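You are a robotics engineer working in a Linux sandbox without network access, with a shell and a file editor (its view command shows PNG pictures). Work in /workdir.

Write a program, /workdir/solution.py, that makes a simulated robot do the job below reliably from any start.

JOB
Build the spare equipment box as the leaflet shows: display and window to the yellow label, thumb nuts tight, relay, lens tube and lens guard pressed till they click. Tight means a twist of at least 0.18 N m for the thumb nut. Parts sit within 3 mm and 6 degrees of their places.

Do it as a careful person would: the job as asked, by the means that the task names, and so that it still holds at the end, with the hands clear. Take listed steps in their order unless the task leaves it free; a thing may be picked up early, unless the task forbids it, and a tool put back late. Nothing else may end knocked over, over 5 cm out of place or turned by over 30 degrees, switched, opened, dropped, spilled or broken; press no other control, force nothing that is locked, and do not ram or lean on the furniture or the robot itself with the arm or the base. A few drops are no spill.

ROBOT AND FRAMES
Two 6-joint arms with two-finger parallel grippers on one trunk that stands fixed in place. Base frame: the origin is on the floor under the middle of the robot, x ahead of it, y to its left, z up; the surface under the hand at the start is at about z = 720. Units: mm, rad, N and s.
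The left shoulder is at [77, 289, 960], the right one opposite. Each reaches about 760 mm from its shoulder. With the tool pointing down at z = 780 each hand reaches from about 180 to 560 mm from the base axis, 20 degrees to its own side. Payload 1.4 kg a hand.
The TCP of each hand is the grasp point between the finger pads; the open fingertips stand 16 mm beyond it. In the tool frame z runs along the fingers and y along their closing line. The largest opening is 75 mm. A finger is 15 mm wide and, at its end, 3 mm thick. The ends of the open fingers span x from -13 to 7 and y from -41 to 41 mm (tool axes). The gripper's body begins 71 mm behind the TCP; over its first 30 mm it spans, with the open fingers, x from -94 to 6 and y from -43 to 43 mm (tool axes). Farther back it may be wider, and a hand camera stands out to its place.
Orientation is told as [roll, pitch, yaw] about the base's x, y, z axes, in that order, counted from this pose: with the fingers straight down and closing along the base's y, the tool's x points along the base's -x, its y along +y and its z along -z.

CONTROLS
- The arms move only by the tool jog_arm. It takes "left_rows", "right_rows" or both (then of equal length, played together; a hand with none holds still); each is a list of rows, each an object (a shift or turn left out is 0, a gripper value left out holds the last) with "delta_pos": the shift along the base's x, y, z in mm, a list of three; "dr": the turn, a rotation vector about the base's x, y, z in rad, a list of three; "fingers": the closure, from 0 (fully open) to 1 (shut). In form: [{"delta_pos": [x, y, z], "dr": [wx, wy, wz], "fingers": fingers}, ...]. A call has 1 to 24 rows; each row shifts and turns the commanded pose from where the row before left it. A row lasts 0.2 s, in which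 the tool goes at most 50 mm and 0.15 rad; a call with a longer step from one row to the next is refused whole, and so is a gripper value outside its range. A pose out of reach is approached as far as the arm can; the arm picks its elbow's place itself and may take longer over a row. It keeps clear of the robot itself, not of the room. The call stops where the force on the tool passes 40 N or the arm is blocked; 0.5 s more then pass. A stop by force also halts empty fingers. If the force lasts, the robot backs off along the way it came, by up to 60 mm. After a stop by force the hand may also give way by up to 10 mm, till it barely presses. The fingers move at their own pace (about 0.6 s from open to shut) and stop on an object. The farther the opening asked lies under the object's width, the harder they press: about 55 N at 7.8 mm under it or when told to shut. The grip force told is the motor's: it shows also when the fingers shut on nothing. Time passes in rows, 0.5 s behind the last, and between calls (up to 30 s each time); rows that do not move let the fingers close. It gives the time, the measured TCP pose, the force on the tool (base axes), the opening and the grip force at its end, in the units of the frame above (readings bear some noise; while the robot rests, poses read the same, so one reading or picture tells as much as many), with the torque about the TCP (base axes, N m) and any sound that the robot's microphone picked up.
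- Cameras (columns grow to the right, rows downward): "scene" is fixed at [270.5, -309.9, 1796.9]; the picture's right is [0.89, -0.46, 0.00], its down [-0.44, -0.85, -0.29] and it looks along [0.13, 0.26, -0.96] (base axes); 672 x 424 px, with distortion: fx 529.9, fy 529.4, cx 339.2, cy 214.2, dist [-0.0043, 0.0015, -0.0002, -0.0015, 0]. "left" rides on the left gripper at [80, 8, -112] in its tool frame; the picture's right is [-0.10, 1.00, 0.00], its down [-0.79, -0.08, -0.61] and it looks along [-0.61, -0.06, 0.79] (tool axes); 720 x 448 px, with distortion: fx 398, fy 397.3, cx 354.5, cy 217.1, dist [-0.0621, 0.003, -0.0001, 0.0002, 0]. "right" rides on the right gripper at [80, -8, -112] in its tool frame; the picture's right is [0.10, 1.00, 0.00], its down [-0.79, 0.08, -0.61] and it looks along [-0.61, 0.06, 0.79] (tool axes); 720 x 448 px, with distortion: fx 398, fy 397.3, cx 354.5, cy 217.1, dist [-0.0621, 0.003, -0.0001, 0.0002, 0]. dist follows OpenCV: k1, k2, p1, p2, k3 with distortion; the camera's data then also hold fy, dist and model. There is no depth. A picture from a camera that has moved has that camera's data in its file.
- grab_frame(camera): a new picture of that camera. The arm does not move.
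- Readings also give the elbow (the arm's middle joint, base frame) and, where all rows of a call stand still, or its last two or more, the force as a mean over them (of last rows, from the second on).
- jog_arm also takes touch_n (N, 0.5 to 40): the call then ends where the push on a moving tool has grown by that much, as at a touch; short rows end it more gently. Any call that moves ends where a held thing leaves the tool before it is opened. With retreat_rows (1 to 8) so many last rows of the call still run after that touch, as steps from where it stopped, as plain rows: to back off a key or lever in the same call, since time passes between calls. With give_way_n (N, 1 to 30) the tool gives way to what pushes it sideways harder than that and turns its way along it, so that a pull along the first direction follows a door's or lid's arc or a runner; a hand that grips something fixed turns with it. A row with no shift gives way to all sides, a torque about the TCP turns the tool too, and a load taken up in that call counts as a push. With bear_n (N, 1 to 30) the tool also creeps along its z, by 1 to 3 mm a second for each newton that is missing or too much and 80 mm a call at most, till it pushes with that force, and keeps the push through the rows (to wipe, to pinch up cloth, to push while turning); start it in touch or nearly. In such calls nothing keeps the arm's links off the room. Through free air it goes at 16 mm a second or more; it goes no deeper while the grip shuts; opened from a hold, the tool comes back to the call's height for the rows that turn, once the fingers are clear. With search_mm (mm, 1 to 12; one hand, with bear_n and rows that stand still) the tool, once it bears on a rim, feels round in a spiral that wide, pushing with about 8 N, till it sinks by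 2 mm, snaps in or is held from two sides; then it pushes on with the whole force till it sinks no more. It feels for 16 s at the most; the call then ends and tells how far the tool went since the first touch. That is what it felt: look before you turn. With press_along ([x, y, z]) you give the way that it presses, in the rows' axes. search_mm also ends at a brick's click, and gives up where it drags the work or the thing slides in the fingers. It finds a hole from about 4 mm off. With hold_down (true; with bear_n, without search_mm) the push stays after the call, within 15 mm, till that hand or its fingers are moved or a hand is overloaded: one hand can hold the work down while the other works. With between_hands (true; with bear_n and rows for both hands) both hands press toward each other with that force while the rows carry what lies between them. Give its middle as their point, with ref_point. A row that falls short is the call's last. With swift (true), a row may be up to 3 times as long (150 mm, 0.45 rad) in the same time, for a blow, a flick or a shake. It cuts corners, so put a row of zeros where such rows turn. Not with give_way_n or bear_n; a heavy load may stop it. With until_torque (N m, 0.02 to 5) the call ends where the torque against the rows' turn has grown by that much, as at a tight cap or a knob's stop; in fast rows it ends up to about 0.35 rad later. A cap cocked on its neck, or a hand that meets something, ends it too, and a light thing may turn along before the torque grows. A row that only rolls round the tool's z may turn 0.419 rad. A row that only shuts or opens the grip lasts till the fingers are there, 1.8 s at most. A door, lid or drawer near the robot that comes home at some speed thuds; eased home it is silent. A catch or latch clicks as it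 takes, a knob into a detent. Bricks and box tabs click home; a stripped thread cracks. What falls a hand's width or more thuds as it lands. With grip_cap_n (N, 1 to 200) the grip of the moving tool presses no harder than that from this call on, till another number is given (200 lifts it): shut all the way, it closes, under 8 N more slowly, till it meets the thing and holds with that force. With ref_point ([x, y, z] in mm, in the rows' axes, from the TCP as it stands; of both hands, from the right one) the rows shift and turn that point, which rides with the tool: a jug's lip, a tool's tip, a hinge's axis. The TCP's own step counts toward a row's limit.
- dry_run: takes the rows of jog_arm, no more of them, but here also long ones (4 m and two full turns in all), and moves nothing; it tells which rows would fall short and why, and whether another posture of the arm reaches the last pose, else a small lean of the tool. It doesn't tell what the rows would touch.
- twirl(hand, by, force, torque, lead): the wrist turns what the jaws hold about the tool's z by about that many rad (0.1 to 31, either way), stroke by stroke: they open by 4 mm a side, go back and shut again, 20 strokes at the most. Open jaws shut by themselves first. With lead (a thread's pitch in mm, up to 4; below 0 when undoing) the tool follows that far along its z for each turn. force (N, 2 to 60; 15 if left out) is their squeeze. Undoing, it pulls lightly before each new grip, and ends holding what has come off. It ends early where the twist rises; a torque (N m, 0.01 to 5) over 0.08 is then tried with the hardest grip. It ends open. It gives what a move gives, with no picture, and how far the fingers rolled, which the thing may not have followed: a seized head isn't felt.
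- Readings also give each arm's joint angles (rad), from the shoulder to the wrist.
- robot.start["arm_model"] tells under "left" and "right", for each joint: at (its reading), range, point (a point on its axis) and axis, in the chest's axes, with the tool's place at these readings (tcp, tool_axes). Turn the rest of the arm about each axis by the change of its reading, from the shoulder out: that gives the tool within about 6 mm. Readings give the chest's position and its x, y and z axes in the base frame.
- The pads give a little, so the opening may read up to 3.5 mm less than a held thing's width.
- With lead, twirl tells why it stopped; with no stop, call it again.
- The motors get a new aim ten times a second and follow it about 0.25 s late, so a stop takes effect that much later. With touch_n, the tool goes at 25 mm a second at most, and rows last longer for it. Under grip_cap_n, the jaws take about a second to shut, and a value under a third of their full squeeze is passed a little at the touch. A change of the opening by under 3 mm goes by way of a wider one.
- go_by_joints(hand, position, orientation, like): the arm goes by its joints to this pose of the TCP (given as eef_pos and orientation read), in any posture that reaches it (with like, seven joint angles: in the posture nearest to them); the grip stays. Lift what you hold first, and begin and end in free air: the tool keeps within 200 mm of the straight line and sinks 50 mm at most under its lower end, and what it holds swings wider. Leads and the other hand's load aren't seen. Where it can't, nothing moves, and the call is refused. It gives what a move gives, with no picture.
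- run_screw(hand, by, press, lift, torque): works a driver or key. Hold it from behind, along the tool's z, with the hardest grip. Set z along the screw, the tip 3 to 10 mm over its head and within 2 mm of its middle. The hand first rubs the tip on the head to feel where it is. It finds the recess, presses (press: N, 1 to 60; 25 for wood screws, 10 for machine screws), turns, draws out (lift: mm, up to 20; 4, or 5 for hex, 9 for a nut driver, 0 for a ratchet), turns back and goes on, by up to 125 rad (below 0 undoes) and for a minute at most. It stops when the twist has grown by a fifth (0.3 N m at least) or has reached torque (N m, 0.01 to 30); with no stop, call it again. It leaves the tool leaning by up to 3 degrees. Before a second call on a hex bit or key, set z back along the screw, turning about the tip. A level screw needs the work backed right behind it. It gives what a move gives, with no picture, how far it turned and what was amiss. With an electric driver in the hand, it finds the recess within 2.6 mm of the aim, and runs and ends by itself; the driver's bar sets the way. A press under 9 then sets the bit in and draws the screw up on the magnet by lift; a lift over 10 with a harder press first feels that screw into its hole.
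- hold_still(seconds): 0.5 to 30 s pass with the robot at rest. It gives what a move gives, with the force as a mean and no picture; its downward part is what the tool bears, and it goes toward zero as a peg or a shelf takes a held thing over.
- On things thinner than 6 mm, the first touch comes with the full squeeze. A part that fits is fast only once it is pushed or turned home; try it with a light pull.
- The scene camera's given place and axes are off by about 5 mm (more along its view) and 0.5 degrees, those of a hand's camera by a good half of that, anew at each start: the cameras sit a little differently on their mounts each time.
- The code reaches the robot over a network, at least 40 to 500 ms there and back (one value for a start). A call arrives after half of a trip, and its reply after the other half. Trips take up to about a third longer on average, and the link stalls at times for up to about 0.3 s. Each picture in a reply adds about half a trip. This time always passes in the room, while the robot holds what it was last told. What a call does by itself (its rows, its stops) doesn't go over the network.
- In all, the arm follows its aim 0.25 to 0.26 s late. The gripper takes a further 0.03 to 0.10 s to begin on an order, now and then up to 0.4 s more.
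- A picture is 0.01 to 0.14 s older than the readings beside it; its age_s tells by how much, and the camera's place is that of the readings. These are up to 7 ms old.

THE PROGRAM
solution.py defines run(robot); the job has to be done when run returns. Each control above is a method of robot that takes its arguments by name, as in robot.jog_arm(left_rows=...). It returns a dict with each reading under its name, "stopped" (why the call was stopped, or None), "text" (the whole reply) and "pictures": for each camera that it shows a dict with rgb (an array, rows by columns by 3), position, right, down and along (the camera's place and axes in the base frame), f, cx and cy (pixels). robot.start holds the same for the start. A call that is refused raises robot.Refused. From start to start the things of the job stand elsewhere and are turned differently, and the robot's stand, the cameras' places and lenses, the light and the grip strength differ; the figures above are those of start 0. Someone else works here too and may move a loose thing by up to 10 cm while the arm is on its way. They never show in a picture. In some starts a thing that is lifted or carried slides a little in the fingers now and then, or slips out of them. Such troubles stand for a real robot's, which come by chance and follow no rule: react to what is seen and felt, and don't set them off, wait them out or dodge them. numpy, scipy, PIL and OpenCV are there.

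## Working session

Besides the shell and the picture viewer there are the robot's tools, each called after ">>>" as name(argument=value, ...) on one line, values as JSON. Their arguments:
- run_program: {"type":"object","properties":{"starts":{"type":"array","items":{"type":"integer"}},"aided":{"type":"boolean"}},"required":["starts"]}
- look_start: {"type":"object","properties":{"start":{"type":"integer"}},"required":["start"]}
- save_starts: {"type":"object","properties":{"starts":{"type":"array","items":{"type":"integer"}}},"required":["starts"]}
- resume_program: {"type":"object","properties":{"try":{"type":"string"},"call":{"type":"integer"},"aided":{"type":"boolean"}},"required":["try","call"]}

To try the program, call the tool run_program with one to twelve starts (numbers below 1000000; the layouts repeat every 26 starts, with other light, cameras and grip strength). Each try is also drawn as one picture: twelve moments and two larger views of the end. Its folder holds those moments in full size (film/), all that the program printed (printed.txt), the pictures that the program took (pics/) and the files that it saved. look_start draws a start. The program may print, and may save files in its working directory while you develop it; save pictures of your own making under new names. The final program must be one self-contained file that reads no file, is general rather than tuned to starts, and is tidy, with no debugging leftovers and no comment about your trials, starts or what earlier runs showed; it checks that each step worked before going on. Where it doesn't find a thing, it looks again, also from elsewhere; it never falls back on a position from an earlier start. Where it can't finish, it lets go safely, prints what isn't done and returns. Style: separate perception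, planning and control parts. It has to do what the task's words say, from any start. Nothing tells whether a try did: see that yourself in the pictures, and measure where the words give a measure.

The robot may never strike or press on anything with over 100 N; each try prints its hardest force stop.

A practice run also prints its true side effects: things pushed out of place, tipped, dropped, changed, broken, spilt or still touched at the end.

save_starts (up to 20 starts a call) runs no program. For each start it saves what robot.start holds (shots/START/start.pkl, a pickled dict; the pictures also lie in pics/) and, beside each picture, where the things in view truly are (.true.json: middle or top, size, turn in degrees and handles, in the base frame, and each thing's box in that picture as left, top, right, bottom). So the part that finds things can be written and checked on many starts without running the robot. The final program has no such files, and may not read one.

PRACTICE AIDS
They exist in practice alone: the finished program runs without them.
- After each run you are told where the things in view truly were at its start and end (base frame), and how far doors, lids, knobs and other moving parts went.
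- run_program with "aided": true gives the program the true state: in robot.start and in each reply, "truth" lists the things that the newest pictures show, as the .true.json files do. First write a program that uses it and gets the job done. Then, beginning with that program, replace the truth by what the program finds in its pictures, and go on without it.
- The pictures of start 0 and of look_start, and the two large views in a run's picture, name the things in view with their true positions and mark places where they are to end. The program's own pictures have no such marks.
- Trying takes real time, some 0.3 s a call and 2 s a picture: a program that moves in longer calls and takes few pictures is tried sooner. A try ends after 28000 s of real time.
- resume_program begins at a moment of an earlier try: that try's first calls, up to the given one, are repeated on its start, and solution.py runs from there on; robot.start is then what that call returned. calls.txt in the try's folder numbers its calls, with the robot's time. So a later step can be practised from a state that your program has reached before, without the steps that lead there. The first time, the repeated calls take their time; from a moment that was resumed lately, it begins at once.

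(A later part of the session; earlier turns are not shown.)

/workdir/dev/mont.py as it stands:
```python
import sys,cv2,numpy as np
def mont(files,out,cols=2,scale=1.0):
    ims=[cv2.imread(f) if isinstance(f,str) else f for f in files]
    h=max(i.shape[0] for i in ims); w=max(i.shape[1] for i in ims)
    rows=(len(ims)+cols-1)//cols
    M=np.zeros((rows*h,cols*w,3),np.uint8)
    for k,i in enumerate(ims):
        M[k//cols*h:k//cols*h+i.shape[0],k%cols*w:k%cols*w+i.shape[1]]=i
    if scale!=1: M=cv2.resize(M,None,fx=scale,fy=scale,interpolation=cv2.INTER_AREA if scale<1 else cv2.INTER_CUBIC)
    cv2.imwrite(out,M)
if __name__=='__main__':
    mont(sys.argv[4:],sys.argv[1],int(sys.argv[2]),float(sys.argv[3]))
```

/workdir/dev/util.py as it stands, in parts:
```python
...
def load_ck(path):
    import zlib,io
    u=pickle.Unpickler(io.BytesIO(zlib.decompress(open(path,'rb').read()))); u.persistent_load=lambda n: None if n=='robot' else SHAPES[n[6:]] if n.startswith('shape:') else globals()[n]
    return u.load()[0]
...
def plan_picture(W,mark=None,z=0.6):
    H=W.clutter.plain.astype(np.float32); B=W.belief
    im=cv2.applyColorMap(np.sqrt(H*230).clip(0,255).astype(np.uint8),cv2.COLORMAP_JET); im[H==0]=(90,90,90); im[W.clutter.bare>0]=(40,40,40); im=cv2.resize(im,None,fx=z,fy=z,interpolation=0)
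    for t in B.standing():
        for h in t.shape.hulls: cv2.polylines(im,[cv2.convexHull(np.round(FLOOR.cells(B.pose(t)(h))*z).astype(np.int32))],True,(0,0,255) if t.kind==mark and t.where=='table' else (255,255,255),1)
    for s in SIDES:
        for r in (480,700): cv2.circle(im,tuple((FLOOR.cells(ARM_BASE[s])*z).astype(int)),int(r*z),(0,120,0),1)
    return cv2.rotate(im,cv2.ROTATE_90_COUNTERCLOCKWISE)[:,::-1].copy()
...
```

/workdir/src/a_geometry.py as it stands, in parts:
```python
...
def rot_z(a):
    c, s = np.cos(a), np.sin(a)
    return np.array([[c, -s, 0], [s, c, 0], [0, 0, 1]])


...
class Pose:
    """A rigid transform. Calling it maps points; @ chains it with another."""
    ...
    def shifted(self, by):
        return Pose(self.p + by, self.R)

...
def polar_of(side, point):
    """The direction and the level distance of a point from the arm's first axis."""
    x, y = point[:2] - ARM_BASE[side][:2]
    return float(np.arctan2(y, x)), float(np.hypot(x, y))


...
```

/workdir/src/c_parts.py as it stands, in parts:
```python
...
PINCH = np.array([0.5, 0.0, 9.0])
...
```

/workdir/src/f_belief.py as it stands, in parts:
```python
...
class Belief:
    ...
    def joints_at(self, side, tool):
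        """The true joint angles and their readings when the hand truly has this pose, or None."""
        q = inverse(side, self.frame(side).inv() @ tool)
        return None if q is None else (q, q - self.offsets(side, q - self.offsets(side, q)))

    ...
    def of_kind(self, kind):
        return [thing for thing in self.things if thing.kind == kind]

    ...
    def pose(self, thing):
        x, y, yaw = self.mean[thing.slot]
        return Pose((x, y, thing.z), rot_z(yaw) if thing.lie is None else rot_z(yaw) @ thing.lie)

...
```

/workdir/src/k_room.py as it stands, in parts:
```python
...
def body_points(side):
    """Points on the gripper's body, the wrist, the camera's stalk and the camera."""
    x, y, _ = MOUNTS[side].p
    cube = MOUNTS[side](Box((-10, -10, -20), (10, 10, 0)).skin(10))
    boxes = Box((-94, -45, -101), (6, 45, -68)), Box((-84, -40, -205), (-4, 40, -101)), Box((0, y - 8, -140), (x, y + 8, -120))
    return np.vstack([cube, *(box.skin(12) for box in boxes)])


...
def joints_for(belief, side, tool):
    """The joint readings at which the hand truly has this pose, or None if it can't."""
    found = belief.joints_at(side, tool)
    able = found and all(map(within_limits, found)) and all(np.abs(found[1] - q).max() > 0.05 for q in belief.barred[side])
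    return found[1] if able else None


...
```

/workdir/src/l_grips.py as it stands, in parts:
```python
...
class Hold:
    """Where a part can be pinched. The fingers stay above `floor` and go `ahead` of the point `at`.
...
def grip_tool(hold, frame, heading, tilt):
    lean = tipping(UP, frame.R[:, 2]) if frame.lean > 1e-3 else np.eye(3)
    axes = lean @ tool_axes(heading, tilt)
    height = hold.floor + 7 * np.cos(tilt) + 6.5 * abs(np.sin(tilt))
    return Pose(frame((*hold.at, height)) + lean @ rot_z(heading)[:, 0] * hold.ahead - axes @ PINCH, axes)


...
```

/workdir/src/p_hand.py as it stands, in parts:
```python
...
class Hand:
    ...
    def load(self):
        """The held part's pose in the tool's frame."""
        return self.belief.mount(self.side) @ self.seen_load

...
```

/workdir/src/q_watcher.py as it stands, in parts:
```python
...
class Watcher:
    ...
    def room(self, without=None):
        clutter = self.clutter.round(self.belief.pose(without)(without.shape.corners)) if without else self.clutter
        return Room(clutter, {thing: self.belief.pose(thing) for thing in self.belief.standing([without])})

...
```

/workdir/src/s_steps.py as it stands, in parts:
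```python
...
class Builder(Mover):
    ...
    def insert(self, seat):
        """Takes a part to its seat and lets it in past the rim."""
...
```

View /workdir/runs/035_start154/film.png

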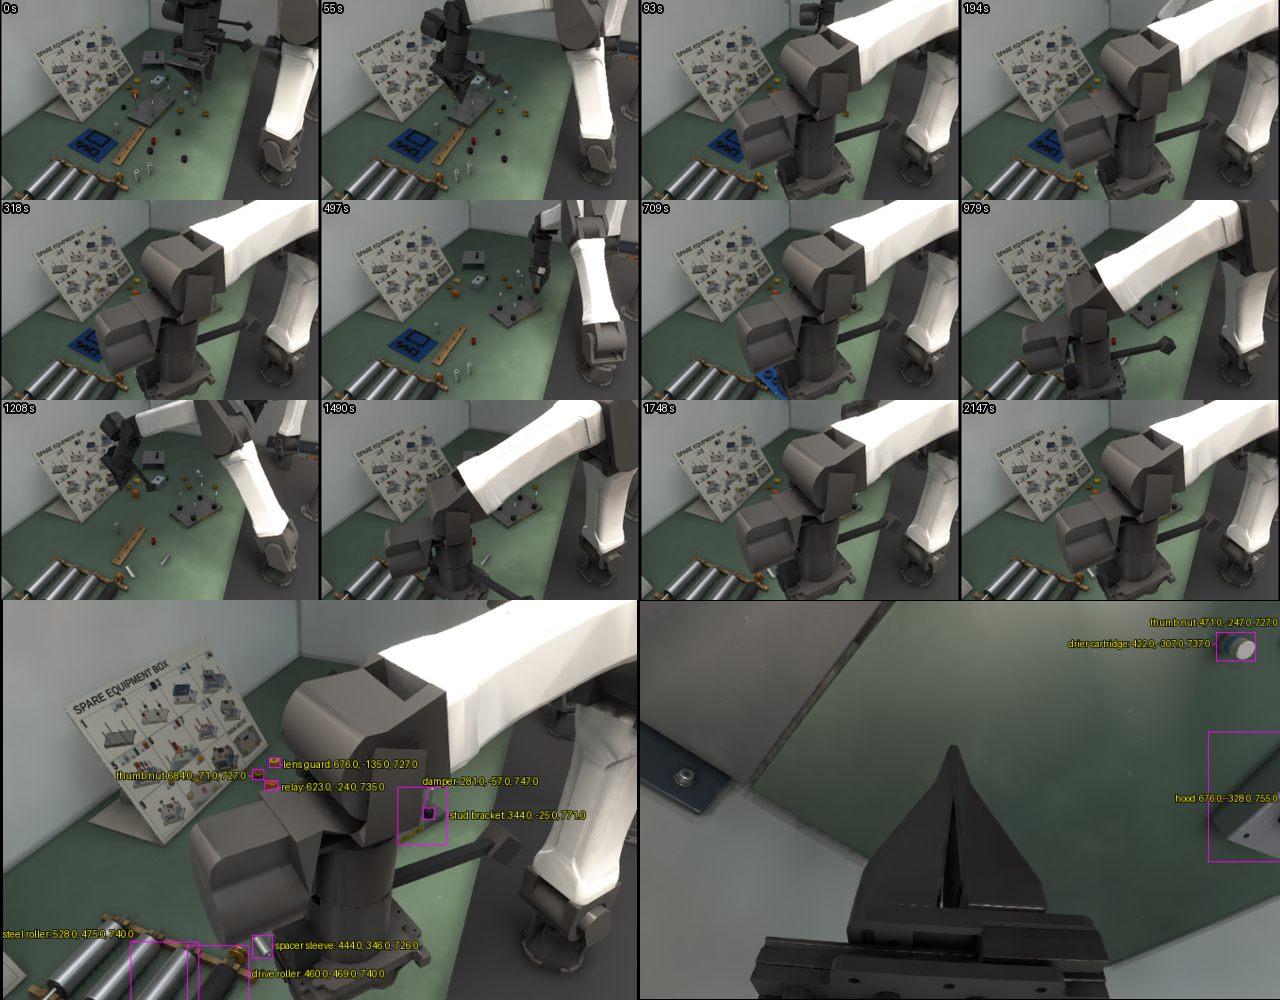

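```bash
cd /workdir; cat dev/lib.py dev/util.py | head -120; ls runs/035_start154/ck runs/035_start139/ck; cat dev/f.py; cat dev/harness.py | head -150
```

```text
import glob,pickle,sys,os
os.environ['OPENBLAS_NUM_THREADS']='1'
sys.path.insert(0,'/workdir/dev')
for _f in sorted(glob.glob('/workdir/src/*.py')): exec(compile(open(_f).read(),_f,'exec'))
from mont import mont
np.set_printoptions(precision=2,suppress=True,linewidth=170)
exec(open('/workdir/dev/util.py').read())
NAMES={'stud bracket':'bracket','damper':'damper','spacer sleeve':'sleeve','carrier plate':'plate','spare gauge':'gauge','backup cell':'cell','drier cartridge':'drier','hood':'hood','thumb nut':'nut','relay':'relay','lens tube':'tube','lens guard':'guard'}
def nominal_mount(side):
    s=1 if side=='left' else -1
    right=np.array([-0.10*s,1,0]); along=np.array([-0.61,-0.06*s,0.79]); down=np.array([-0.79,-0.08*s,-0.61])
    return Pose(MOUNTS[side].p,Rotation.from_matrix(np.array([right,down,along]).T).as_matrix())
def truth_of(L):
    T={}
    for l in L:
        for t in l['truth'] or []: T[(t['name'],tuple(t['centre']))]=t
    return [(NAMES[t['name']],upright(t['centre'][0],t['centre'][1],t['foot_top_z'][0],np.radians(t['yaw']))) for t in T.values()]
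def pic_of(l):
    P=Picture(l['pic'],l['cam'],l['opening'])
    if l['cam']!='scene': mask_gripper(P,nominal_mount(l['cam']))
    return P
def draw(P,placed,z=1,blockers=(),gain=1.3,col=(0,0,255),im=None):
    if im is None:
        im=cv2.resize(cv2.convertScaleAbs(P.rgb[...,::-1].copy(),alpha=gain),None,fx=z,fy=z,interpolation=cv2.INTER_CUBIC)
    if placed:
      e=expected_edges(P,placed,blockers,spacing=3 if z>1 else 4)
      for u in e.pixels: cv2.circle(im,(int(((u[0]+.5)*z-.5)*16),int(((u[1]+.5)*z-.5)*16)),10 if z<3 else 16,col,-1,cv2.LINE_AA,4)
    return im
def true_pose(P,truth,verbose=False):
    placed=[(SHAPES[n],p) for n,p in truth if n in SHAPES]
    f=fit_edges(P,placed,P.pose.p,freedom_of(8,3.0))
    P.pose=f.move.inv()@P.pose
    f=fit_edges(P,placed,P.on_level(P.centre-[0,100],720),freedom_of(5,1.5))
    P.pose=f.move.inv()@P.pose
    return f
def plane(P,T,o,a,b,ra,rb,s=4,gain=1.5,grid=10):
    A,B=np.meshgrid(np.arange(*ra,1/s),np.arange(*rb,1/s))
    X=T(np.array(o)+A[...,None]*np.array(a)+B[...,None]*np.array(b))
    im=cv2.convertScaleAbs(P.colours(P.project(X))[...,::-1].copy(),alpha=gain); ov=im.copy()
    for x in range(ra[0],ra[1],grid): cv2.line(ov,(int((x-ra[0])*s),0),(int((x-ra[0])*s),2000),(0,0,255) if x%50==0 else (0,255,255),1)
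    for x in range(rb[0],rb[1],grid): cv2.line(ov,(0,int((x-rb[0])*s)),(2000,int((x-rb[0])*s)),(0,0,255) if x%50==0 else (0,255,255),1)
    im=cv2.addWeighted(im,0.6,ov,0.4,0)
    for x in range(ra[0],ra[1],2*grid): cv2.putText(im,str(x),(int((x-ra[0])*s),12),0,0.4,(255,0,255),1)
    for x in range(rb[0],rb[1],grid): cv2.putText(im,str(x),(0,int((x-rb[0])*s)),0,0.4,(255,0,255),1)
    return im
ex,ey,ez=np.eye(3)
def survey_log(s):
    f=sorted(glob.glob(f'/workdir/runs/01[012]_start{s}/log.pkl'))[-1]; st,L=pickle.load(open(f,'rb')); T=[]
    for l in L:
        for t in l['truth']:
            if t['name'] in NAMES and not any(k[0]==NAMES[t['name']] and norm(k[1].p[:2]-t['centre'][:2])<3 for k in T):
                T.append((NAMES[t['name']],upright(t['centre'][0],t['centre'][1],t['foot_top_z'][0],np.radians(t['yaw']))))
    return st,L,T
def survey_pics(s):
    st,L,T=survey_log(s); Ps=[]; tw={}
    for side in SIDES:
        pairs=[(told_camera(l['pic']),tool_of(side,l['o'])@MOUNTS[side]) for l in L[1:] if l['cam']==side]
        tw[side]=np.median([[*(c.p-t.p),*vector_of(c.R@t.R.T)] for t,c in pairs],0)
    for l in L[1:]:
        side=l['cam']; t=told_camera(l['pic'])
        P=Picture(side,l['pic'],t.moved(tw[side],t.p)@MOUNTS[side].inv(),joints_of(side,l['o']),l['opening']); P.camera=side; mask_gripper(P,MOUNTS[side]); Ps.append(P)
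    return st,MOUNTS,Ps,T,L[0]['pic']
def true_pics(s):
    st,told,Ps,T,S=survey_pics(s); poses,mean=pickle.load(open(f'/workdir/dev/cache/true{s}.pkl','rb'))
    for P,(p,R) in zip(Ps,poses): P.pose=Pose(p,R)
    return st,told,Ps,T,S
def crop(P,X,r,out=64):
    u=P.project(X); h=r*P.focal[0]/P.pose.inv()(X)[2]
    g=np.stack(np.meshgrid(np.linspace(-h,h,out),np.linspace(-h,h,out)),-1)+u
    return P.colours(g).astype(np.uint8)[...,::-1].copy()
def set_tables(Ps):
    for side in SIDES:
        c=table_colour([P for P in Ps if P.camera==side])
        for P in Ps:
            if P.camera==side: P.table=c
def load_looks(run):
    out=[]; f=open(f'/workdir/runs/{run}/looks.pkl','rb')
    while True:
        u=pickle.Unpickler(f); u.persistent_load=lambda n: None if n=='robot' else SHAPES[n[6:]] if n.startswith('shape:') else globals()[n]
        try: out.append(u.load())
        except EOFError: return out
def look_pic(l):
    P=Picture.__new__(Picture); P.side,P.opening,P.joints=l['side'],l['opening'],l['joints']; P.rgb=cv2.imdecode(l['rgb'],1)
    P.focal,P.centre,P.dist=l['lens']; P.read,P.pose,P.tool,P.table=l['read'],l['pose'],l['tool'],l['table']
    P.free=np.ones(P.rgb.shape[:2],np.uint8); mask_gripper(P,l['mount']); return P
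def load_ck(path):
    import zlib,io
    u=pickle.Unpickler(io.BytesIO(zlib.decompress(open(path,'rb').read()))); u.persistent_load=lambda n: None if n=='robot' else SHAPES[n[6:]] if n.startswith('shape:') else globals()[n]
    return u.load()[0]
def mapped(s):
    st,_,Ps,T,S=survey_pics(s); B=Belief(); poses,B.mean,th=pickle.load(open(f'/workdir/dev/cache/map{s}.pkl','rb'))
    for P in Ps: B.aim(P)
    set_tables(Ps)
    for P,(p,R) in zip(Ps,poses): P.pose=Pose(p,R)
    for t,(k,w,z) in zip(B.things,th): t.where,t.z=w,z
    return B,Ps,T
def plan_picture(W,mark=None,z=0.6):
    H=W.clutter.plain.astype(np.float32); B=W.belief
    im=cv2.applyColorMap(np.sqrt(H*230).clip(0,255).astype(np.uint8),cv2.COLORMAP_JET); im[H==0]=(90,90,90); im[W.clutter.bare>0]=(40,40,40); im=cv2.resize(im,None,fx=z,fy=z,interpolation=0)
    for t in B.standing():
        for h in t.shape.hulls: cv2.polylines(im,[cv2.convexHull(np.round(FLOOR.cells(B.pose(t)(h))*z).astype(np.int32))],True,(0,0,255) if t.kind==mark and t.where=='table' else (255,255,255),1)
    for s in SIDES:
        for r in (480,700): cv2.circle(im,tuple((FLOOR.cells(ARM_BASE[s])*z).astype(int)),int(r*z),(0,120,0),1)
    return cv2.rotate(im,cv2.ROTATE_90_COUNTERCLOCKWISE)[:,::-1].copy()
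def real_survey(run,first=0,n=30):
    "pictures of a scan as the program had them, and the truth"
    L=load_looks(run)[first:first+n]; Ps=[look_pic(l) for l in L]; T=[]; B=Belief()
    for l in L:
        for t in l['truth']:
            if t['name'] in NAMES and not any(k[0]==NAMES[t['name']] and norm(k[1].p[:2]-t['centre'][:2])<3 for k in T):
                T.append((NAMES[t['name']],upright(t['centre'][0],t['centre'][1],t['foot_top_z'][0],np.radians(t['yaw']))))
    for P in Ps: B.aim(P)
    tc={side:table_colour([p for p in Ps if p.side==side]) for side in SIDES}
    for P in Ps: P.table=tc[P.side]
    return B,Ps,T
runs/035_start139/ck:
0062_survey.z
0149_drawn.z
0173_damper.z
0195_damper.z
0217_damper.z
0255_damper.z
0313_plate.z
0336_gauge.z
0373_relay.z
0410_cell.z
0434_drier.z
0455_tube.z
0476_sleeve.z
0514_sleeve.z
0552_sleeve.z

runs/035_start154/ck:
0062_survey.z
0146_drawn.z
0169_damper.z
0192_damper.z
0215_damper.z
0253_damper.z
trace_all()
def with_ck(name,tag):
    f=getattr(Builder,name)
    def g(self,*a):
        r=f(self,*a)
        if D.save: self.stage=name; checkpoint(self,tag(*a))
        return r
    setattr(Builder,name,g)
with_ck('survey',lambda:'survey'); with_ck('draw_bracket',lambda:'drawn'); with_ck('fit',lambda s:s.kind)
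def run(robot):
    robot=Spy(robot)
    try:
        if RESUME:
            W=restore(robot); Builder.survey=lambda s:None
            if W.stage=='fit': Builder.draw_bracket=lambda s:None; W.todo.pop(0)
        else: W=Builder(robot)
        D.worker=W; work(W)
    except Exception: note(traceback.format_exc()); print('CRASH',traceback.format_exc()[-300:])
    print(f'calls {D.calls} pics {D.npic} cpu {time.process_time():.0f} troubles',list(dict.fromkeys(D.troubles))[:12])
# ---------------------------------------------------------------- dev harness
import pickle, io, base64, time, traceback, sys, zlib, os
np.set_printoptions(precision=1,suppress=True,linewidth=200)
NAMES={'stud bracket':'bracket','damper':'damper','spacer sleeve':'sleeve','carrier plate':'plate','spare gauge':'gauge','backup cell':'cell','drier cartridge':'drier','hood':'hood','thumb nut':'nut','relay':'relay','lens tube':'tube','lens guard':'guard'}
class D: release=None; troubles=[]; save=True; calls=0; t=0; truth=[]; out=None; npic=0; t0=time.time(); depth=0; worker=None; last=None; pics=[]
def note(*a):
    if D.out is None: D.out=open('log.txt','w')
    print(f'[{D.calls} {D.t:.0f}s]'+' '*D.depth,*a,file=D.out,flush=True)
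def short(x):
    if isinstance(x,np.floating): x=float(x)
    if isinstance(x,Pose): return f'P({x.p.round(1)} y{np.degrees(x.yaw):.0f}'+(f' LEAN{np.degrees(x.lean):.0f})' if 0.03<x.lean else ')')
    if isinstance(x,Thing): return f'{x.kind}#{x.slot.start//3-16}'
    if isinstance(x,Hand): return x.side
    if isinstance(x,Grip): return f'G({x.side} w{x.hold.width} t{np.degrees(x.tilt):.0f} h{np.degrees(x.heading):.0f} o{x.opening:.0f} c{x.cost:.1f} at{x.tool.p.round()} {[short(b) for b in x.blockers] or ""})'
    if isinstance(x,Move): return f'M({short(x.thing)} {short(x.pick)} -> {short(x.pose)} h{np.degrees(x.place.heading):.0f})'
    if isinstance(x,Drag): return f'Drag({short(x.poses[0])}->{short(x.poses[-1])} {short(x.grips[0])} {[short(b) for b in x.blockers]} c{x.cost:.1f})'
    if isinstance(x,Fit): return f'Fit({short(x.pose)} {x.score:.2f} {x.count})'
    if isinstance(x,Seat): return f'Seat({x.kind} {x.at})'
    if isinstance(x,np.ndarray) and x.ndim==1: return str(x.round(1))
    if isinstance(x,float): return f'{x:.2f}'
    if isinstance(x,(list,tuple,set)): return '['+' '.join(short(v) for v in list(x)[:6])+']' if not (len(x) and isinstance(list(x)[0],np.ndarray) and list(x)[0].ndim>1) else '[..]'
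    if isinstance(x,dict): return '{'+' '.join(f'{short(k)}:{short(v)}' for k,v in x.items())+'}' if 'text' not in x else 'reply'
    if isinstance(x,Picture): return 'pic'
    return str(x)[:90]
class Spy:
    def __init__(s,robot): s.robot=robot; s.start=robot.start; s.Refused=robot.Refused
    def __getattr__(s,name):
        def call(**k):
            cutting=name=='jog_arm' and D.release is not None
            if cutting:
                key='left_rows' if 'left_rows' in k else 'right_rows'; n,opening=D.release
                if n>len(k[key]) and len(k[key])==24: D.release=(max(n-24,3),opening); cutting=False
                else: k[key]=[dict(r) for r in k[key][:n]]; k[key][max(len(k[key])-3,0)]['fingers']=max(1-opening/75,0); D.release=None
            o=getattr(s.robot,name)(**k); D.calls+=1; D.t=o.get('t',D.t)
            if cutting: o['stopped']='the held thing left the tool (INJECTED)'
            if o.get('truth'): D.truth=o['truth']
            if name=='grab_frame': D.npic+=1; return o
            D.last=o
            side=k.get('hand') or ('left' if 'left_rows' in k else 'right'); rows=k.get(side+'_rows',[])
            extra=[l for l in o['text'].split('\n') if not l.startswith(('left_','right_','chest','t:','truth')) and 'joints allow' not in l]
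            note('  ~',name[:5],side[0],len(rows),np.sum([r['delta_pos'] for r in rows],0) if rows else '',{a:(np.round(b,2) if not isinstance(b,str) else b) for a,b in k.items() if 'rows' not in a and a!='hand'} or '',
                 'at',o[side+'_eef_pos'],'F',o[side+'_ft_force'],'M',o[side+'_moment'],'op',o[side+'_opening'],o['stopped'] or '',' | '.join(extra)[:500])
            return o
        return call
def trace(cls,*names,result=False):
    for name in names:
        def wrap_(f,name=name):
            def g(self,*a,**k):
                note(name,*[short(x) for x in a],*[f'{n}={short(x)}' for n,x in k.items()]); D.depth+=1
                try:
                    r=f(self,*a,**k)
                    if result: note('->',short(r))
                    return r
                except Exception as e:
                    if not getattr(e,'told',0): e.told=1; note('TROUBLE',e,'' if isinstance(e,Trouble) else 'CRASH '+traceback.format_exc()); D.troubles.append(f'{D.calls}:{e}')
                    raise
                finally: D.depth-=1
            return g
        if hasattr(cls,name): setattr(cls,name,wrap_(getattr(cls,name)))
def overlay(P,placed,col=(0,0,255),im=None):
    if im is None:
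        im=cv2.convertScaleAbs(P.rgb[...,::-1].copy(),alpha=1.3)
        im[cv2.morphologyEx(P.free,cv2.MORPH_GRADIENT,np.ones((2,2),np.uint8))>0]=(255,128,0)
    if placed:
        for u in expected_edges(P,placed,spacing=5).pixels: cv2.circle(im,(int(u[0]*16),int(u[1]*16)),9,col,-1,cv2.LINE_AA,4)
    return im
def true_of(thing,B):
    p=B.pose(thing).p; c=[t for t in D.truth if NAMES.get(t['name'])==thing.kind]
    return min(c,key=lambda t:norm(np.array(t['centre'][:2])-p[:2])) if c else None
def patch_look(W):
    f=W.look
    def look(self,hand,*a,**k):
        P,sc=r=f(self,hand,*a,**k); B=self.belief
        placed=B.placed([t for t in B.standing() if in_view(P,t.shape,B.pose(t))])
        if hand.thing: placed.append((hand.thing.shape,P.pose@hand.seen_load))
        if D.save: os.makedirs('ov',exist_ok=True); cv2.imwrite(f'ov/{D.calls:04d}.jpg',overlay(P,placed),[1,85])
        if D.save:
          with open('looks.pkl','ab') as o: o.write(dumps(dict(call=D.calls,side=hand.side,rgb=cv2.imencode('.png',P.rgb)[1],lens=(P.focal,P.centre,P.dist),read=P.read,pose=P.pose,tool=P.tool,joints=P.joints,opening=P.opening,mean=B.mean.copy(),mount=B.mount(hand.side),
              things=[(t.kind,t.where,B.pose(t)) for t in B.things],held=hand.thing and (hand.thing.kind,hand.seen_load),truth=D.truth,table=P.table)))
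        near=sorted(sc,key=lambda t:norm(B.pose(t).p-hand.tool.p))[:4]
        def err(t):
            tr=true_of(t,B); return '' if tr is None else str((B.pose(t).p[:2]-tr['centre'][:2]).round(1))
        note('  look',' '.join(f'{short(t)}:{sc[t][0]:.2f}/{sc[t][1]}{err(t)}' for t in near),'| low:',' '.join(f'{short(t)}:{v[0]:.2f}/{v[1]}' for t,v in sc.items() if v[0]<0.35 and v[1]>15 and t not in near),'tool',hand.tool.p)
        if hand.thing:
            hp=hand.tool@hand.load; c=[t for t in D.truth if NAMES.get(t['name'])==hand.thing.kind]; tr=min(c,key=lambda t:norm(np.array(t['centre'][:2])-hp.p[:2])) if c else None
            if tr: note('  held',short(hp),'true',tr['centre'][:2],tr['foot_top_z'],'yaw',tr['yaw'],'tilt',tr['tilt'],[(t['centre'][:2],t['yaw']) for t in D.truth if t['name']=='stud bracket'])
        return r
    W.look=look
class Pk(pickle.Pickler):
    def persistent_id(s,o):
        if isinstance(o,Spy): return 'robot'
        if isinstance(o,type) and globals().get(o.__name__) is o and o.__module__==Pose.__module__: return o.__name__
        if isinstance(o,Shape): return 'shape:'+[k for k,v in SHAPES.items() if v is o][0]
def dumps(x):
    b=io.BytesIO(); Pk(b).dump(x); return b.getvalue()
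def load_from(f,robot=None):
    u=pickle.Unpickler(f); u.persistent_load=lambda n: robot if n=='robot' else SHAPES[n[6:]] if n.startswith('shape:') else globals()[n]; return u.load()
def checkpoint(W,tag):
    os.makedirs('ck',exist_ok=True); open(f'ck/{D.calls:04d}_{tag}.z','wb').write(zlib.compress(dumps((W,D.calls)))); note('CHECKPOINT',tag,f'real {time.time()-D.t0:.0f}s cpu {time.process_time():.0f}s pics {D.npic}')
def restore(robot):
    W,D.calls=load_from(io.BytesIO(zlib.decompress(base64.b64decode(RESUME))),robot); return W
```

```bash
cd /workdir; cat > /tmp/a.py <<'E'
import sys; sys.path.insert(0,'/workdir/dev')
exec(open('/workdir/dev/lib.py').read())
ims=[]
for r,c,m in (('035_start154','0253_damper','plate'),('035_start139','0552_sleeve','sleeve')):
    W=load_ck(f'runs/{r}/ck/{c}.z'); ims.append(plan_picture(W,m))
cv2.imwrite('/tmp/a.png',np.vstack(ims))
E
python /tmp/a.py; sed -n 95,193p src/a_geometry.py
```

```text
    @property
    def yaw(self):
        return float(np.arctan2(self.R[1, 0] - self.R[0, 1], self.R[0, 0] + self.R[1, 1]))

    @property
    def lean(self):
        return float(np.arccos(np.clip(self.R[2, 2], -1, 1)))


def upright(x, y, z=TABLE_Z, yaw=0.0):
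    return Pose((x, y, z), rot_z(yaw))


def tool_axes(heading, tilt=0.0):
    """Tool axes with the fingers leaning by tilt towards heading and closing level."""
    return rot_z(heading) @ rot_y(-tilt) @ TOOL_DOWN


# ======================================================================================
# Geometry: the arms
# ======================================================================================

SIDES = ("left", "right")
SIGN = {"left": -1.0, "right": 1.0}
ARM_BASE = {"left": np.array([60.0, 300.0, 960.0]), "right": np.array([60.0, -300.0, 960.0])}
SHOULDER, UPPER_ARM, WRIST = 20.0, 264.0, 74.0
FOREARM = np.array([-60.0, 0.0, 245.0])
STRAIGHT_ELBOW = np.arctan2(-FOREARM[0], FOREARM[2])
EASY_ELBOW = STRAIGHT_ELBOW + 0.38
WRIST_TO_TCP = np.array([44.0, 0.0, 166.3])


def arm_points(side, q):
    """The first axis, shoulder, elbow, pitch joint and wrist for six joint angles."""
    links = np.array([(0, 0, 0), (SHOULDER, 0, 0), UPPER_ARM * rot_y(q[1])[:, 2], rot_y(q[1] + q[2]) @ FOREARM,
                      WRIST * rot_y(q[1] + q[2] + q[3])[:, 2]])
    return ARM_BASE[side] + np.cumsum(links, 0) @ rot_z(q[0]).T


def forward(side, q):
    """The tool's pose for six joint angles (turn, shoulder, elbow, pitch, swing, roll)."""
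    R = rot_z(q[0]) @ rot_y(q[1] + q[2] + q[3]) @ rot_x(q[4]) @ rot_z(q[5])
    return Pose(arm_points(side, q)[-1] + R @ WRIST_TO_TCP, R)


def within_limits(q):
    return q[1] < 2.0 and STRAIGHT_ELBOW + 0.14 < q[2] < 2.55 and bool((np.abs(q[3:]) < (1.44, 1.4, 2.0)).all())


def inverse(side, tool):
    """The joint angles for a tool pose, or None if there are none. Their limits are not checked."""
    wrist = tool.p - tool.R @ WRIST_TO_TCP - ARM_BASE[side]
    turn = np.arctan2(wrist[1], wrist[0])
    M = rot_z(-turn) @ tool.R
    swing = -np.arcsin(np.clip(M[1, 2], -1, 1))
    pitch = np.arctan2(M[0, 2], M[2, 2]) % (2 * np.pi)
    roll = np.arctan2(M[1, 0], M[1, 1])
    out = np.hypot(wrist[0], wrist[1]) - SHOULDER - WRIST * np.sin(pitch)
    up = wrist[2] - WRIST * np.cos(pitch)
    span, forearm = np.hypot(out, up), norm(FOREARM)
    if not 50 < span < UPPER_ARM + forearm:
        return None
    bend = np.arccos((span ** 2 - UPPER_ARM ** 2 - forearm ** 2) / (2 * UPPER_ARM * forearm))
    shoulder = np.arctan2(out, up) - np.arctan2(forearm * np.sin(bend), UPPER_ARM + forearm * np.cos(bend))
    elbow = bend + STRAIGHT_ELBOW
    return np.array([turn, shoulder, elbow, pitch - shoulder - elbow, swing, roll])


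def joint_twists(side, q, centre):
    """The tool's twist about centre for each joint's turn: an array 6 x 6, one column a joint."""
    turn, pitch = rot_z(q[0]), rot_z(q[0]) @ rot_y(q[1] + q[2] + q[3])
    points = arm_points(side, q)
    axes = np.array([UP, turn[:, 1], turn[:, 1], turn[:, 1], pitch[:, 0], pitch @ rot_x(q[4])[:, 2]])
    return np.vstack([np.cross(axes, centre - points[[0, 1, 2, 3, 4, 4]]).T, axes.T])


def polar_of(side, point):
    """The direction and the level distance of a point from the arm's first axis."""
    x, y = point[:2] - ARM_BASE[side][:2]
    return float(np.arctan2(y, x)), float(np.hypot(x, y))


def polar_tool(side, bearing, radius, z, tilt=0.0, roll=0.0):
    """A tool pose told from the arm's first axis. Bearing and roll count towards the other arm."""
    bearing, roll = SIGN[side] * bearing, SIGN[side] * roll
    place = ARM_BASE[side][:2] + radius * np.array([np.cos(bearing), np.sin(bearing)])
    return Pose((*place, z), tool_axes(bearing + roll, tilt))


def joints_of(side, reply):
    j, s = reply[side + "_joint angles"], SIGN[side]
    return np.array([s * j[0], j[1], j[3], j[4], s * (j[5] - np.pi / 2), s * j[6]])


def tool_of(side, reply):
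    R = Rotation.from_euler("xyz", reply[side + "_orientation"]).as_matrix() @ TOOL_DOWN
    return Pose(reply[side + "_eef_pos"], R)
```

View /tmp/a.png

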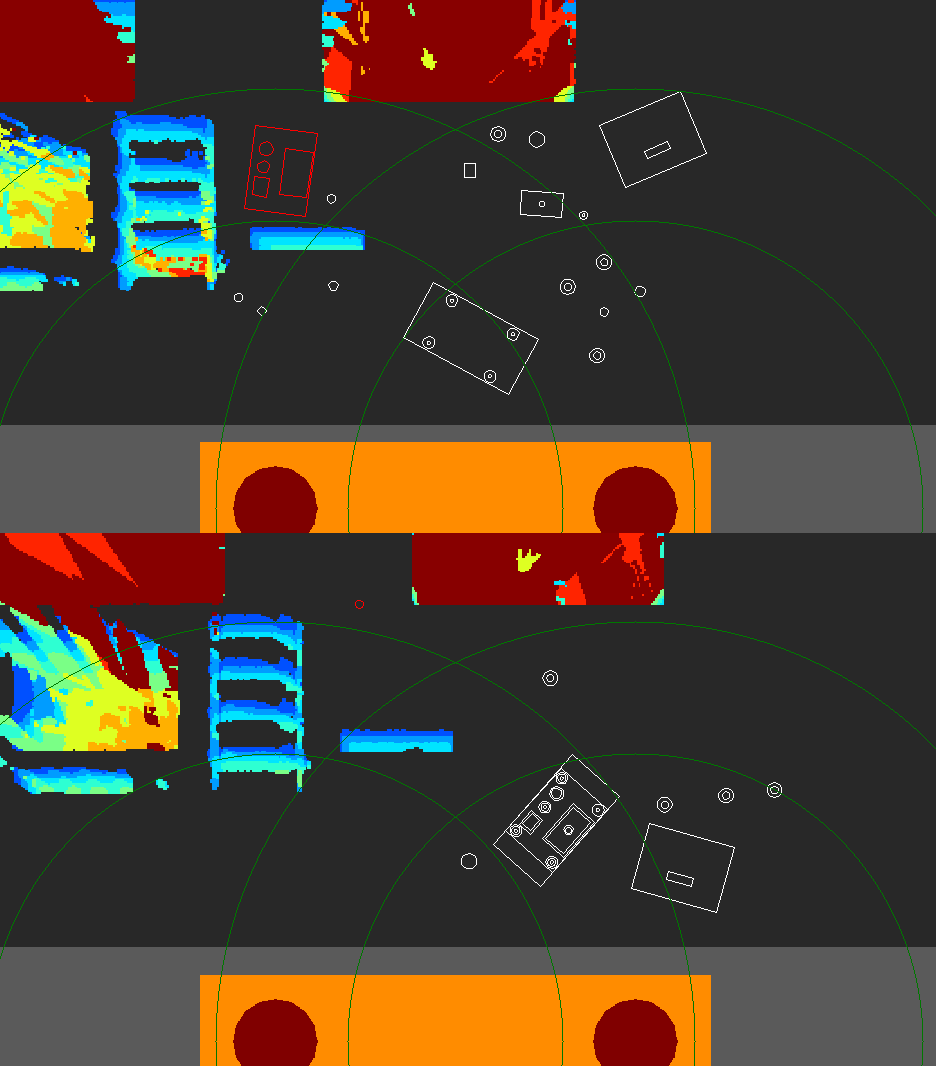

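```bash
cd /workdir; cat > /tmp/b.py <<'E'
import sys; sys.path.insert(0,'/workdir/dev')
exec(open('/workdir/dev/lib.py').read())
for r in ('035_start139','034_start113'):
    W=load_ck(sorted(glob.glob(f'runs/{r}/ck/*.z'))[-1]); B=W.belief
    t=max((t for t in B.of_kind('sleeve') if t.where=='table'),key=lambda t:B.pose(t).p[0]); pose=B.pose(t); side='left'
    print(r,pose.p,polar_of(side,pose.p)); room=W.room(t)
    bearing=polar_of(side,pose.p)[0]
    for roll in (0,15,25,-25,35,-35,45,-45):
      best=None
      for tilt in range(55,86):
       for turn in range(-12,13,3):
        hold=Hold(14,45.6-5.5,ahead=-2.0)
        tool=grip_tool(hold,pose,bearing+np.radians(turn),np.radians(tilt))
        tool=tool@Pose(PINCH)@Pose(R=rot_z(np.radians(roll)))@Pose(-PINCH)
        low=tool(body_points(side))[:,2].min()-720
        if low<5: continue
        for back in range(-20,30):
            q=joints_for(B,side,tool.shifted(rot_z(bearing)@(-back,0,0)))
            if q is not None:
                if best is None or back<best[0]: best=(back,tilt,turn,low,q,B.joints_at(side,tool.shifted(rot_z(bearing)@(-back,0,0)))[0])
                break
      print(roll,best)
E
python /tmp/b.py; sed -n 1,110p src/f_belief.py; python - <<'E'
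import pickle,glob
s=pickle.load(open(glob.glob('/workdir/shots/*/start.pkl')[0],'rb'))
print([j['range'] for j in s['arm_model']['left']['joints']] if 'joints' in s['arm_model']['left'] else s['arm_model']['left'])
E
```

```text
035_start139 [788.91 160.45 720.  ] (-0.18916633149003437, 742.1514441831428)
0 (8, 67, 0, np.float64(7.342370417098778), array([-0.18,  1.6 ,  0.39,  0.02,  0.01,  0.04]), array([-0.19,  1.61,  0.38, -0.01,  0.  , -0.  ]))
15 (6, 68, -9, np.float64(7.684773240043569), array([-0.17,  1.6 ,  0.39, -0.  ,  0.18,  0.37]), array([-0.17,  1.62,  0.39, -0.04,  0.17,  0.33]))
25 (1, 70, -9, np.float64(7.705965406523092), array([-0.18,  1.61,  0.41, -0.07,  0.17,  0.53]), array([-0.18,  1.63,  0.41, -0.1 ,  0.16,  0.49]))
-25 (4, 68, 6, np.float64(7.0839549272104705), array([-0.18,  1.61,  0.4 , -0.01, -0.08, -0.44]), array([-0.18,  1.62,  0.4 , -0.05, -0.09, -0.48]))
35 (-6, 74, -12, np.float64(5.171897431543812), array([-0.17,  1.66,  0.41, -0.17,  0.23,  0.71]), array([-0.17,  1.67,  0.41, -0.21,  0.22,  0.67]))
-35 (-1, 70, 6, np.float64(6.6942793020695035), array([-0.17,  1.63,  0.39, -0.07, -0.08, -0.6 ]), array([-0.17,  1.64,  0.39, -0.1 , -0.08, -0.64]))
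45 (-11, 78, -12, np.float64(5.592003525184282), array([-0.18,  1.7 ,  0.4 , -0.28,  0.22,  0.87]), array([-0.18,  1.72,  0.39, -0.32,  0.21,  0.83]))
-45 (-7, 73, 9, np.float64(6.444047958919214), array([-0.17,  1.66,  0.39, -0.15, -0.13, -0.79]), array([-0.18,  1.68,  0.39, -0.19, -0.14, -0.83]))
034_start113 [789.43 160.36 720.  ] (-0.1891531156869544, 742.6766283353745)
# ======================================================================================
# Perception: what is believed about the hands and the parts
# ======================================================================================

COUNTS = {"bracket": 1, "damper": 4, "plate": 1, "gauge": 1, "relay": 1, "cell": 1, "drier": 1, "tube": 1,
          "sleeve": 4, "hood": 1, "nut": 4, "guard": 1}
# How the joints give under the arm's weight: the turn at a middle posture, and its change with the posture.
SAG, SAG_POSTURE = np.radians([0, 0.58, -0.27, 1.15, 0, 0]), np.array([0, 0.8, 1.1, 1.0, 0, 0])
SAG_RATE = np.array([0, 0.0042, -0.0033, -0.0088, -0.0125, 0])
# The readings are zeroed near this tool pose; that shifts and tips each arm's frame.
ZEROED_AT, FRAME_TWIST = (0.0, 390.0, 780.0), np.array([4.5, 0, 0.6, 0, -0.0143, 0])
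OFFSET_SPREAD = np.radians([0.5, 0.45, 0.35, 2.2, 1.7, 2.2])
MOUNT_SPREAD = np.array([2.3, 2.0, 2.3, 0.004, 0.004, 0.01])
DRIFT_SPREAD = np.radians([0.13, 0.12, 0.15, 0.2, 0.12, 0.1])
STRETCHED_SPREAD = np.radians([0, 0.3, 0.5, 0.4, 0, 0])
FRAME_SPREAD = np.array([0.8, 0.8, 1.0, 0.003, 0.006, 0.001])
DOUBTED = 2
SWINGS = np.radians([0, 10, -10, 20, -20, 32, -32, 44, -44])


@dataclass(eq=False)
class Thing:
    """One part. `where` is "lost", "table", "held" or "built"; `slot` points into the belief.

    `lie` is its turn from upright if it leans or has toppled; `misses` counts the last pictures that failed to show it;
    `clicks` counts what was heard to click home, less what popped loose, while it was held; `twist` is what a nut was tightened to."""
    kind: str
    slot: slice
    z: float = TABLE_Z
    where: str = "lost"
    lie: np.ndarray = None
    misses: int = 0
    clicks: int = 0
    twist: float = 0.0

    @property
    def shape(self):
        return SHAPES[self.kind]


class Belief:
    """A Kalman filter over each hand's errors and each part's place and turn.

    A hand has lasting joint offsets, a twist of its camera on the mount, a drift of the joints that
    changes with the posture, and a twist of the whole arm's frame. `barred` holds the readings that an arm would not take."""

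    def __init__(self):
        self.hands = {side: slice(24 * n, 24 * n + 24) for n, side in enumerate(SIDES)}
        kinds = [kind for kind, count in COUNTS.items() for _ in range(count)]
        self.things = [Thing(kind, slice(48 + 3 * n, 51 + 3 * n)) for n, kind in enumerate(kinds)]
        self.last_joints = {side: np.zeros(6) for side in SIDES}
        self.zeroed = {side: polar_tool(side, *ZEROED_AT) for side in SIDES}
        self.barred = {side: [] for side in SIDES}
        self.forget()

    def forget(self):
        self.mean = np.zeros(48 + 3 * len(self.things))
        self.doubt(dict.fromkeys(SIDES, 1.0), 1.0)
        for thing in self.things:
            thing.where = "lost"

    def doubt(self, shares, shift):
        """Keeps the values, but allows each hand this share of its whole spread and each part this shift."""
        root = np.diag(np.concatenate([OFFSET_SPREAD, MOUNT_SPREAD, DRIFT_SPREAD, FRAME_SPREAD] * 2
                                      + [(shift, shift, shift / 150)] * len(self.things)))
        for side, tool in self.zeroed.items():
            hand = self.hands[side]
            root[hand, hand][18:21, :6] = -joint_twists(side, inverse(side, tool), tool.p)[:3] * OFFSET_SPREAD
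            root[hand] *= shares[side]
        self.cov = root @ root.T

    def errors(self, side):
        """The hand's joint offsets, mount twist, drift and frame twist."""
        return self.mean[self.hands[side]].reshape(4, 6)

    def offsets(self, side, joints):
        return SAG + SAG_RATE * (joints - SAG_POSTURE) + self.errors(side)[0] + self.errors(side)[2]

    def frame(self, side):
        return Pose().moved(FRAME_TWIST + self.errors(side)[3], self.zeroed[side].p)

    def mount(self, side):
        return MOUNTS[side].moved(self.errors(side)[1], MOUNTS[side].p)

    def true_tool(self, side, read, joints):
        return self.frame(side) @ forward(side, joints + self.offsets(side, joints)) @ forward(side, joints).inv() @ read

    def joints_at(self, side, tool):
        """The true joint angles and their readings when the hand truly has this pose, or None."""
        q = inverse(side, self.frame(side).inv() @ tool)
        return None if q is None else (q, q - self.offsets(side, q - self.offsets(side, q)))

    def aim(self, picture):
        """Sets the picture's camera where it is believed to have been."""
        side = picture.side
        picture.tool = self.true_tool(side, picture.read, picture.joints)
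        picture.pose = picture.tool @ self.mount(side)

    def of_kind(self, kind):
        return [thing for thing in self.things if thing.kind == kind]

    def standing(self, without=()):
        return [thing for thing in self.things if thing.where in ("table", "built") and thing not in without]

    def assembly(self):
        """The bracket and all that is built on it."""
        return self.of_kind("bracket") + [thing for thing in self.things if thing.where == "built"]

    def pose(self, thing):
        x, y, yaw = self.mean[thing.slot]
{'at': [0.54489, 0.28449, 0.0, 1.62211, 1.23238, 1.56696, 0.54123], 'range': [[-2.58309, 3.01942], [-1.53589, 2.05949], [0.0, 0.0], [0.03491, 3.05433], [-1.53589, 1.53589], [0.03491, 3.10669], [-2.05949, 2.05949]], 'point': [[60.0, 300.0, -40.9], [77.1, 289.6, 0.0], [77.1, 289.6, 0.0], [140.4, 251.2, 253.4], [355.2, 121.0, 229.3], [389.1, 100.5, 155.4], [355.4, 120.8, 120.0]], 'axis': [[0.0, 0.0, -1.0], [0.5184, 0.8551, 0.0], [0.0, 0.0, 0.0], [0.5184, 0.8551, 0.0], [0.5184, 0.8551, 0.0], [0.8551, -0.5184, 0.0026], [-0.0002, 0.0046, 1.0]], 'slides': [False, False, False, False, False, False, False], 'tcp': [311.4, 120.4, -11.0], 'tool_axes': [[-1.0, 0.0037, -0.0003], [0.0037, 1.0, -0.0046], [0.0002, -0.0046, -1.0]]}Traceback (most recent call last):
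  File "/tmp/b.py", line 18, in <module>
    q=joints_for(B,side,tool.shifted(rot_z(bearing)@(-back,0,0)))
  File "/workdir/src/k_room.py", line 138, in joints_for
    able = found and all(map(within_limits, found)) and all(np.abs(found[1] - q).max() > 0.05 for q in belief.barred[side])
                                                                                                       ^^^^^^^^^^^^^
AttributeError: 'Belief' object has no attribute 'barred'
```

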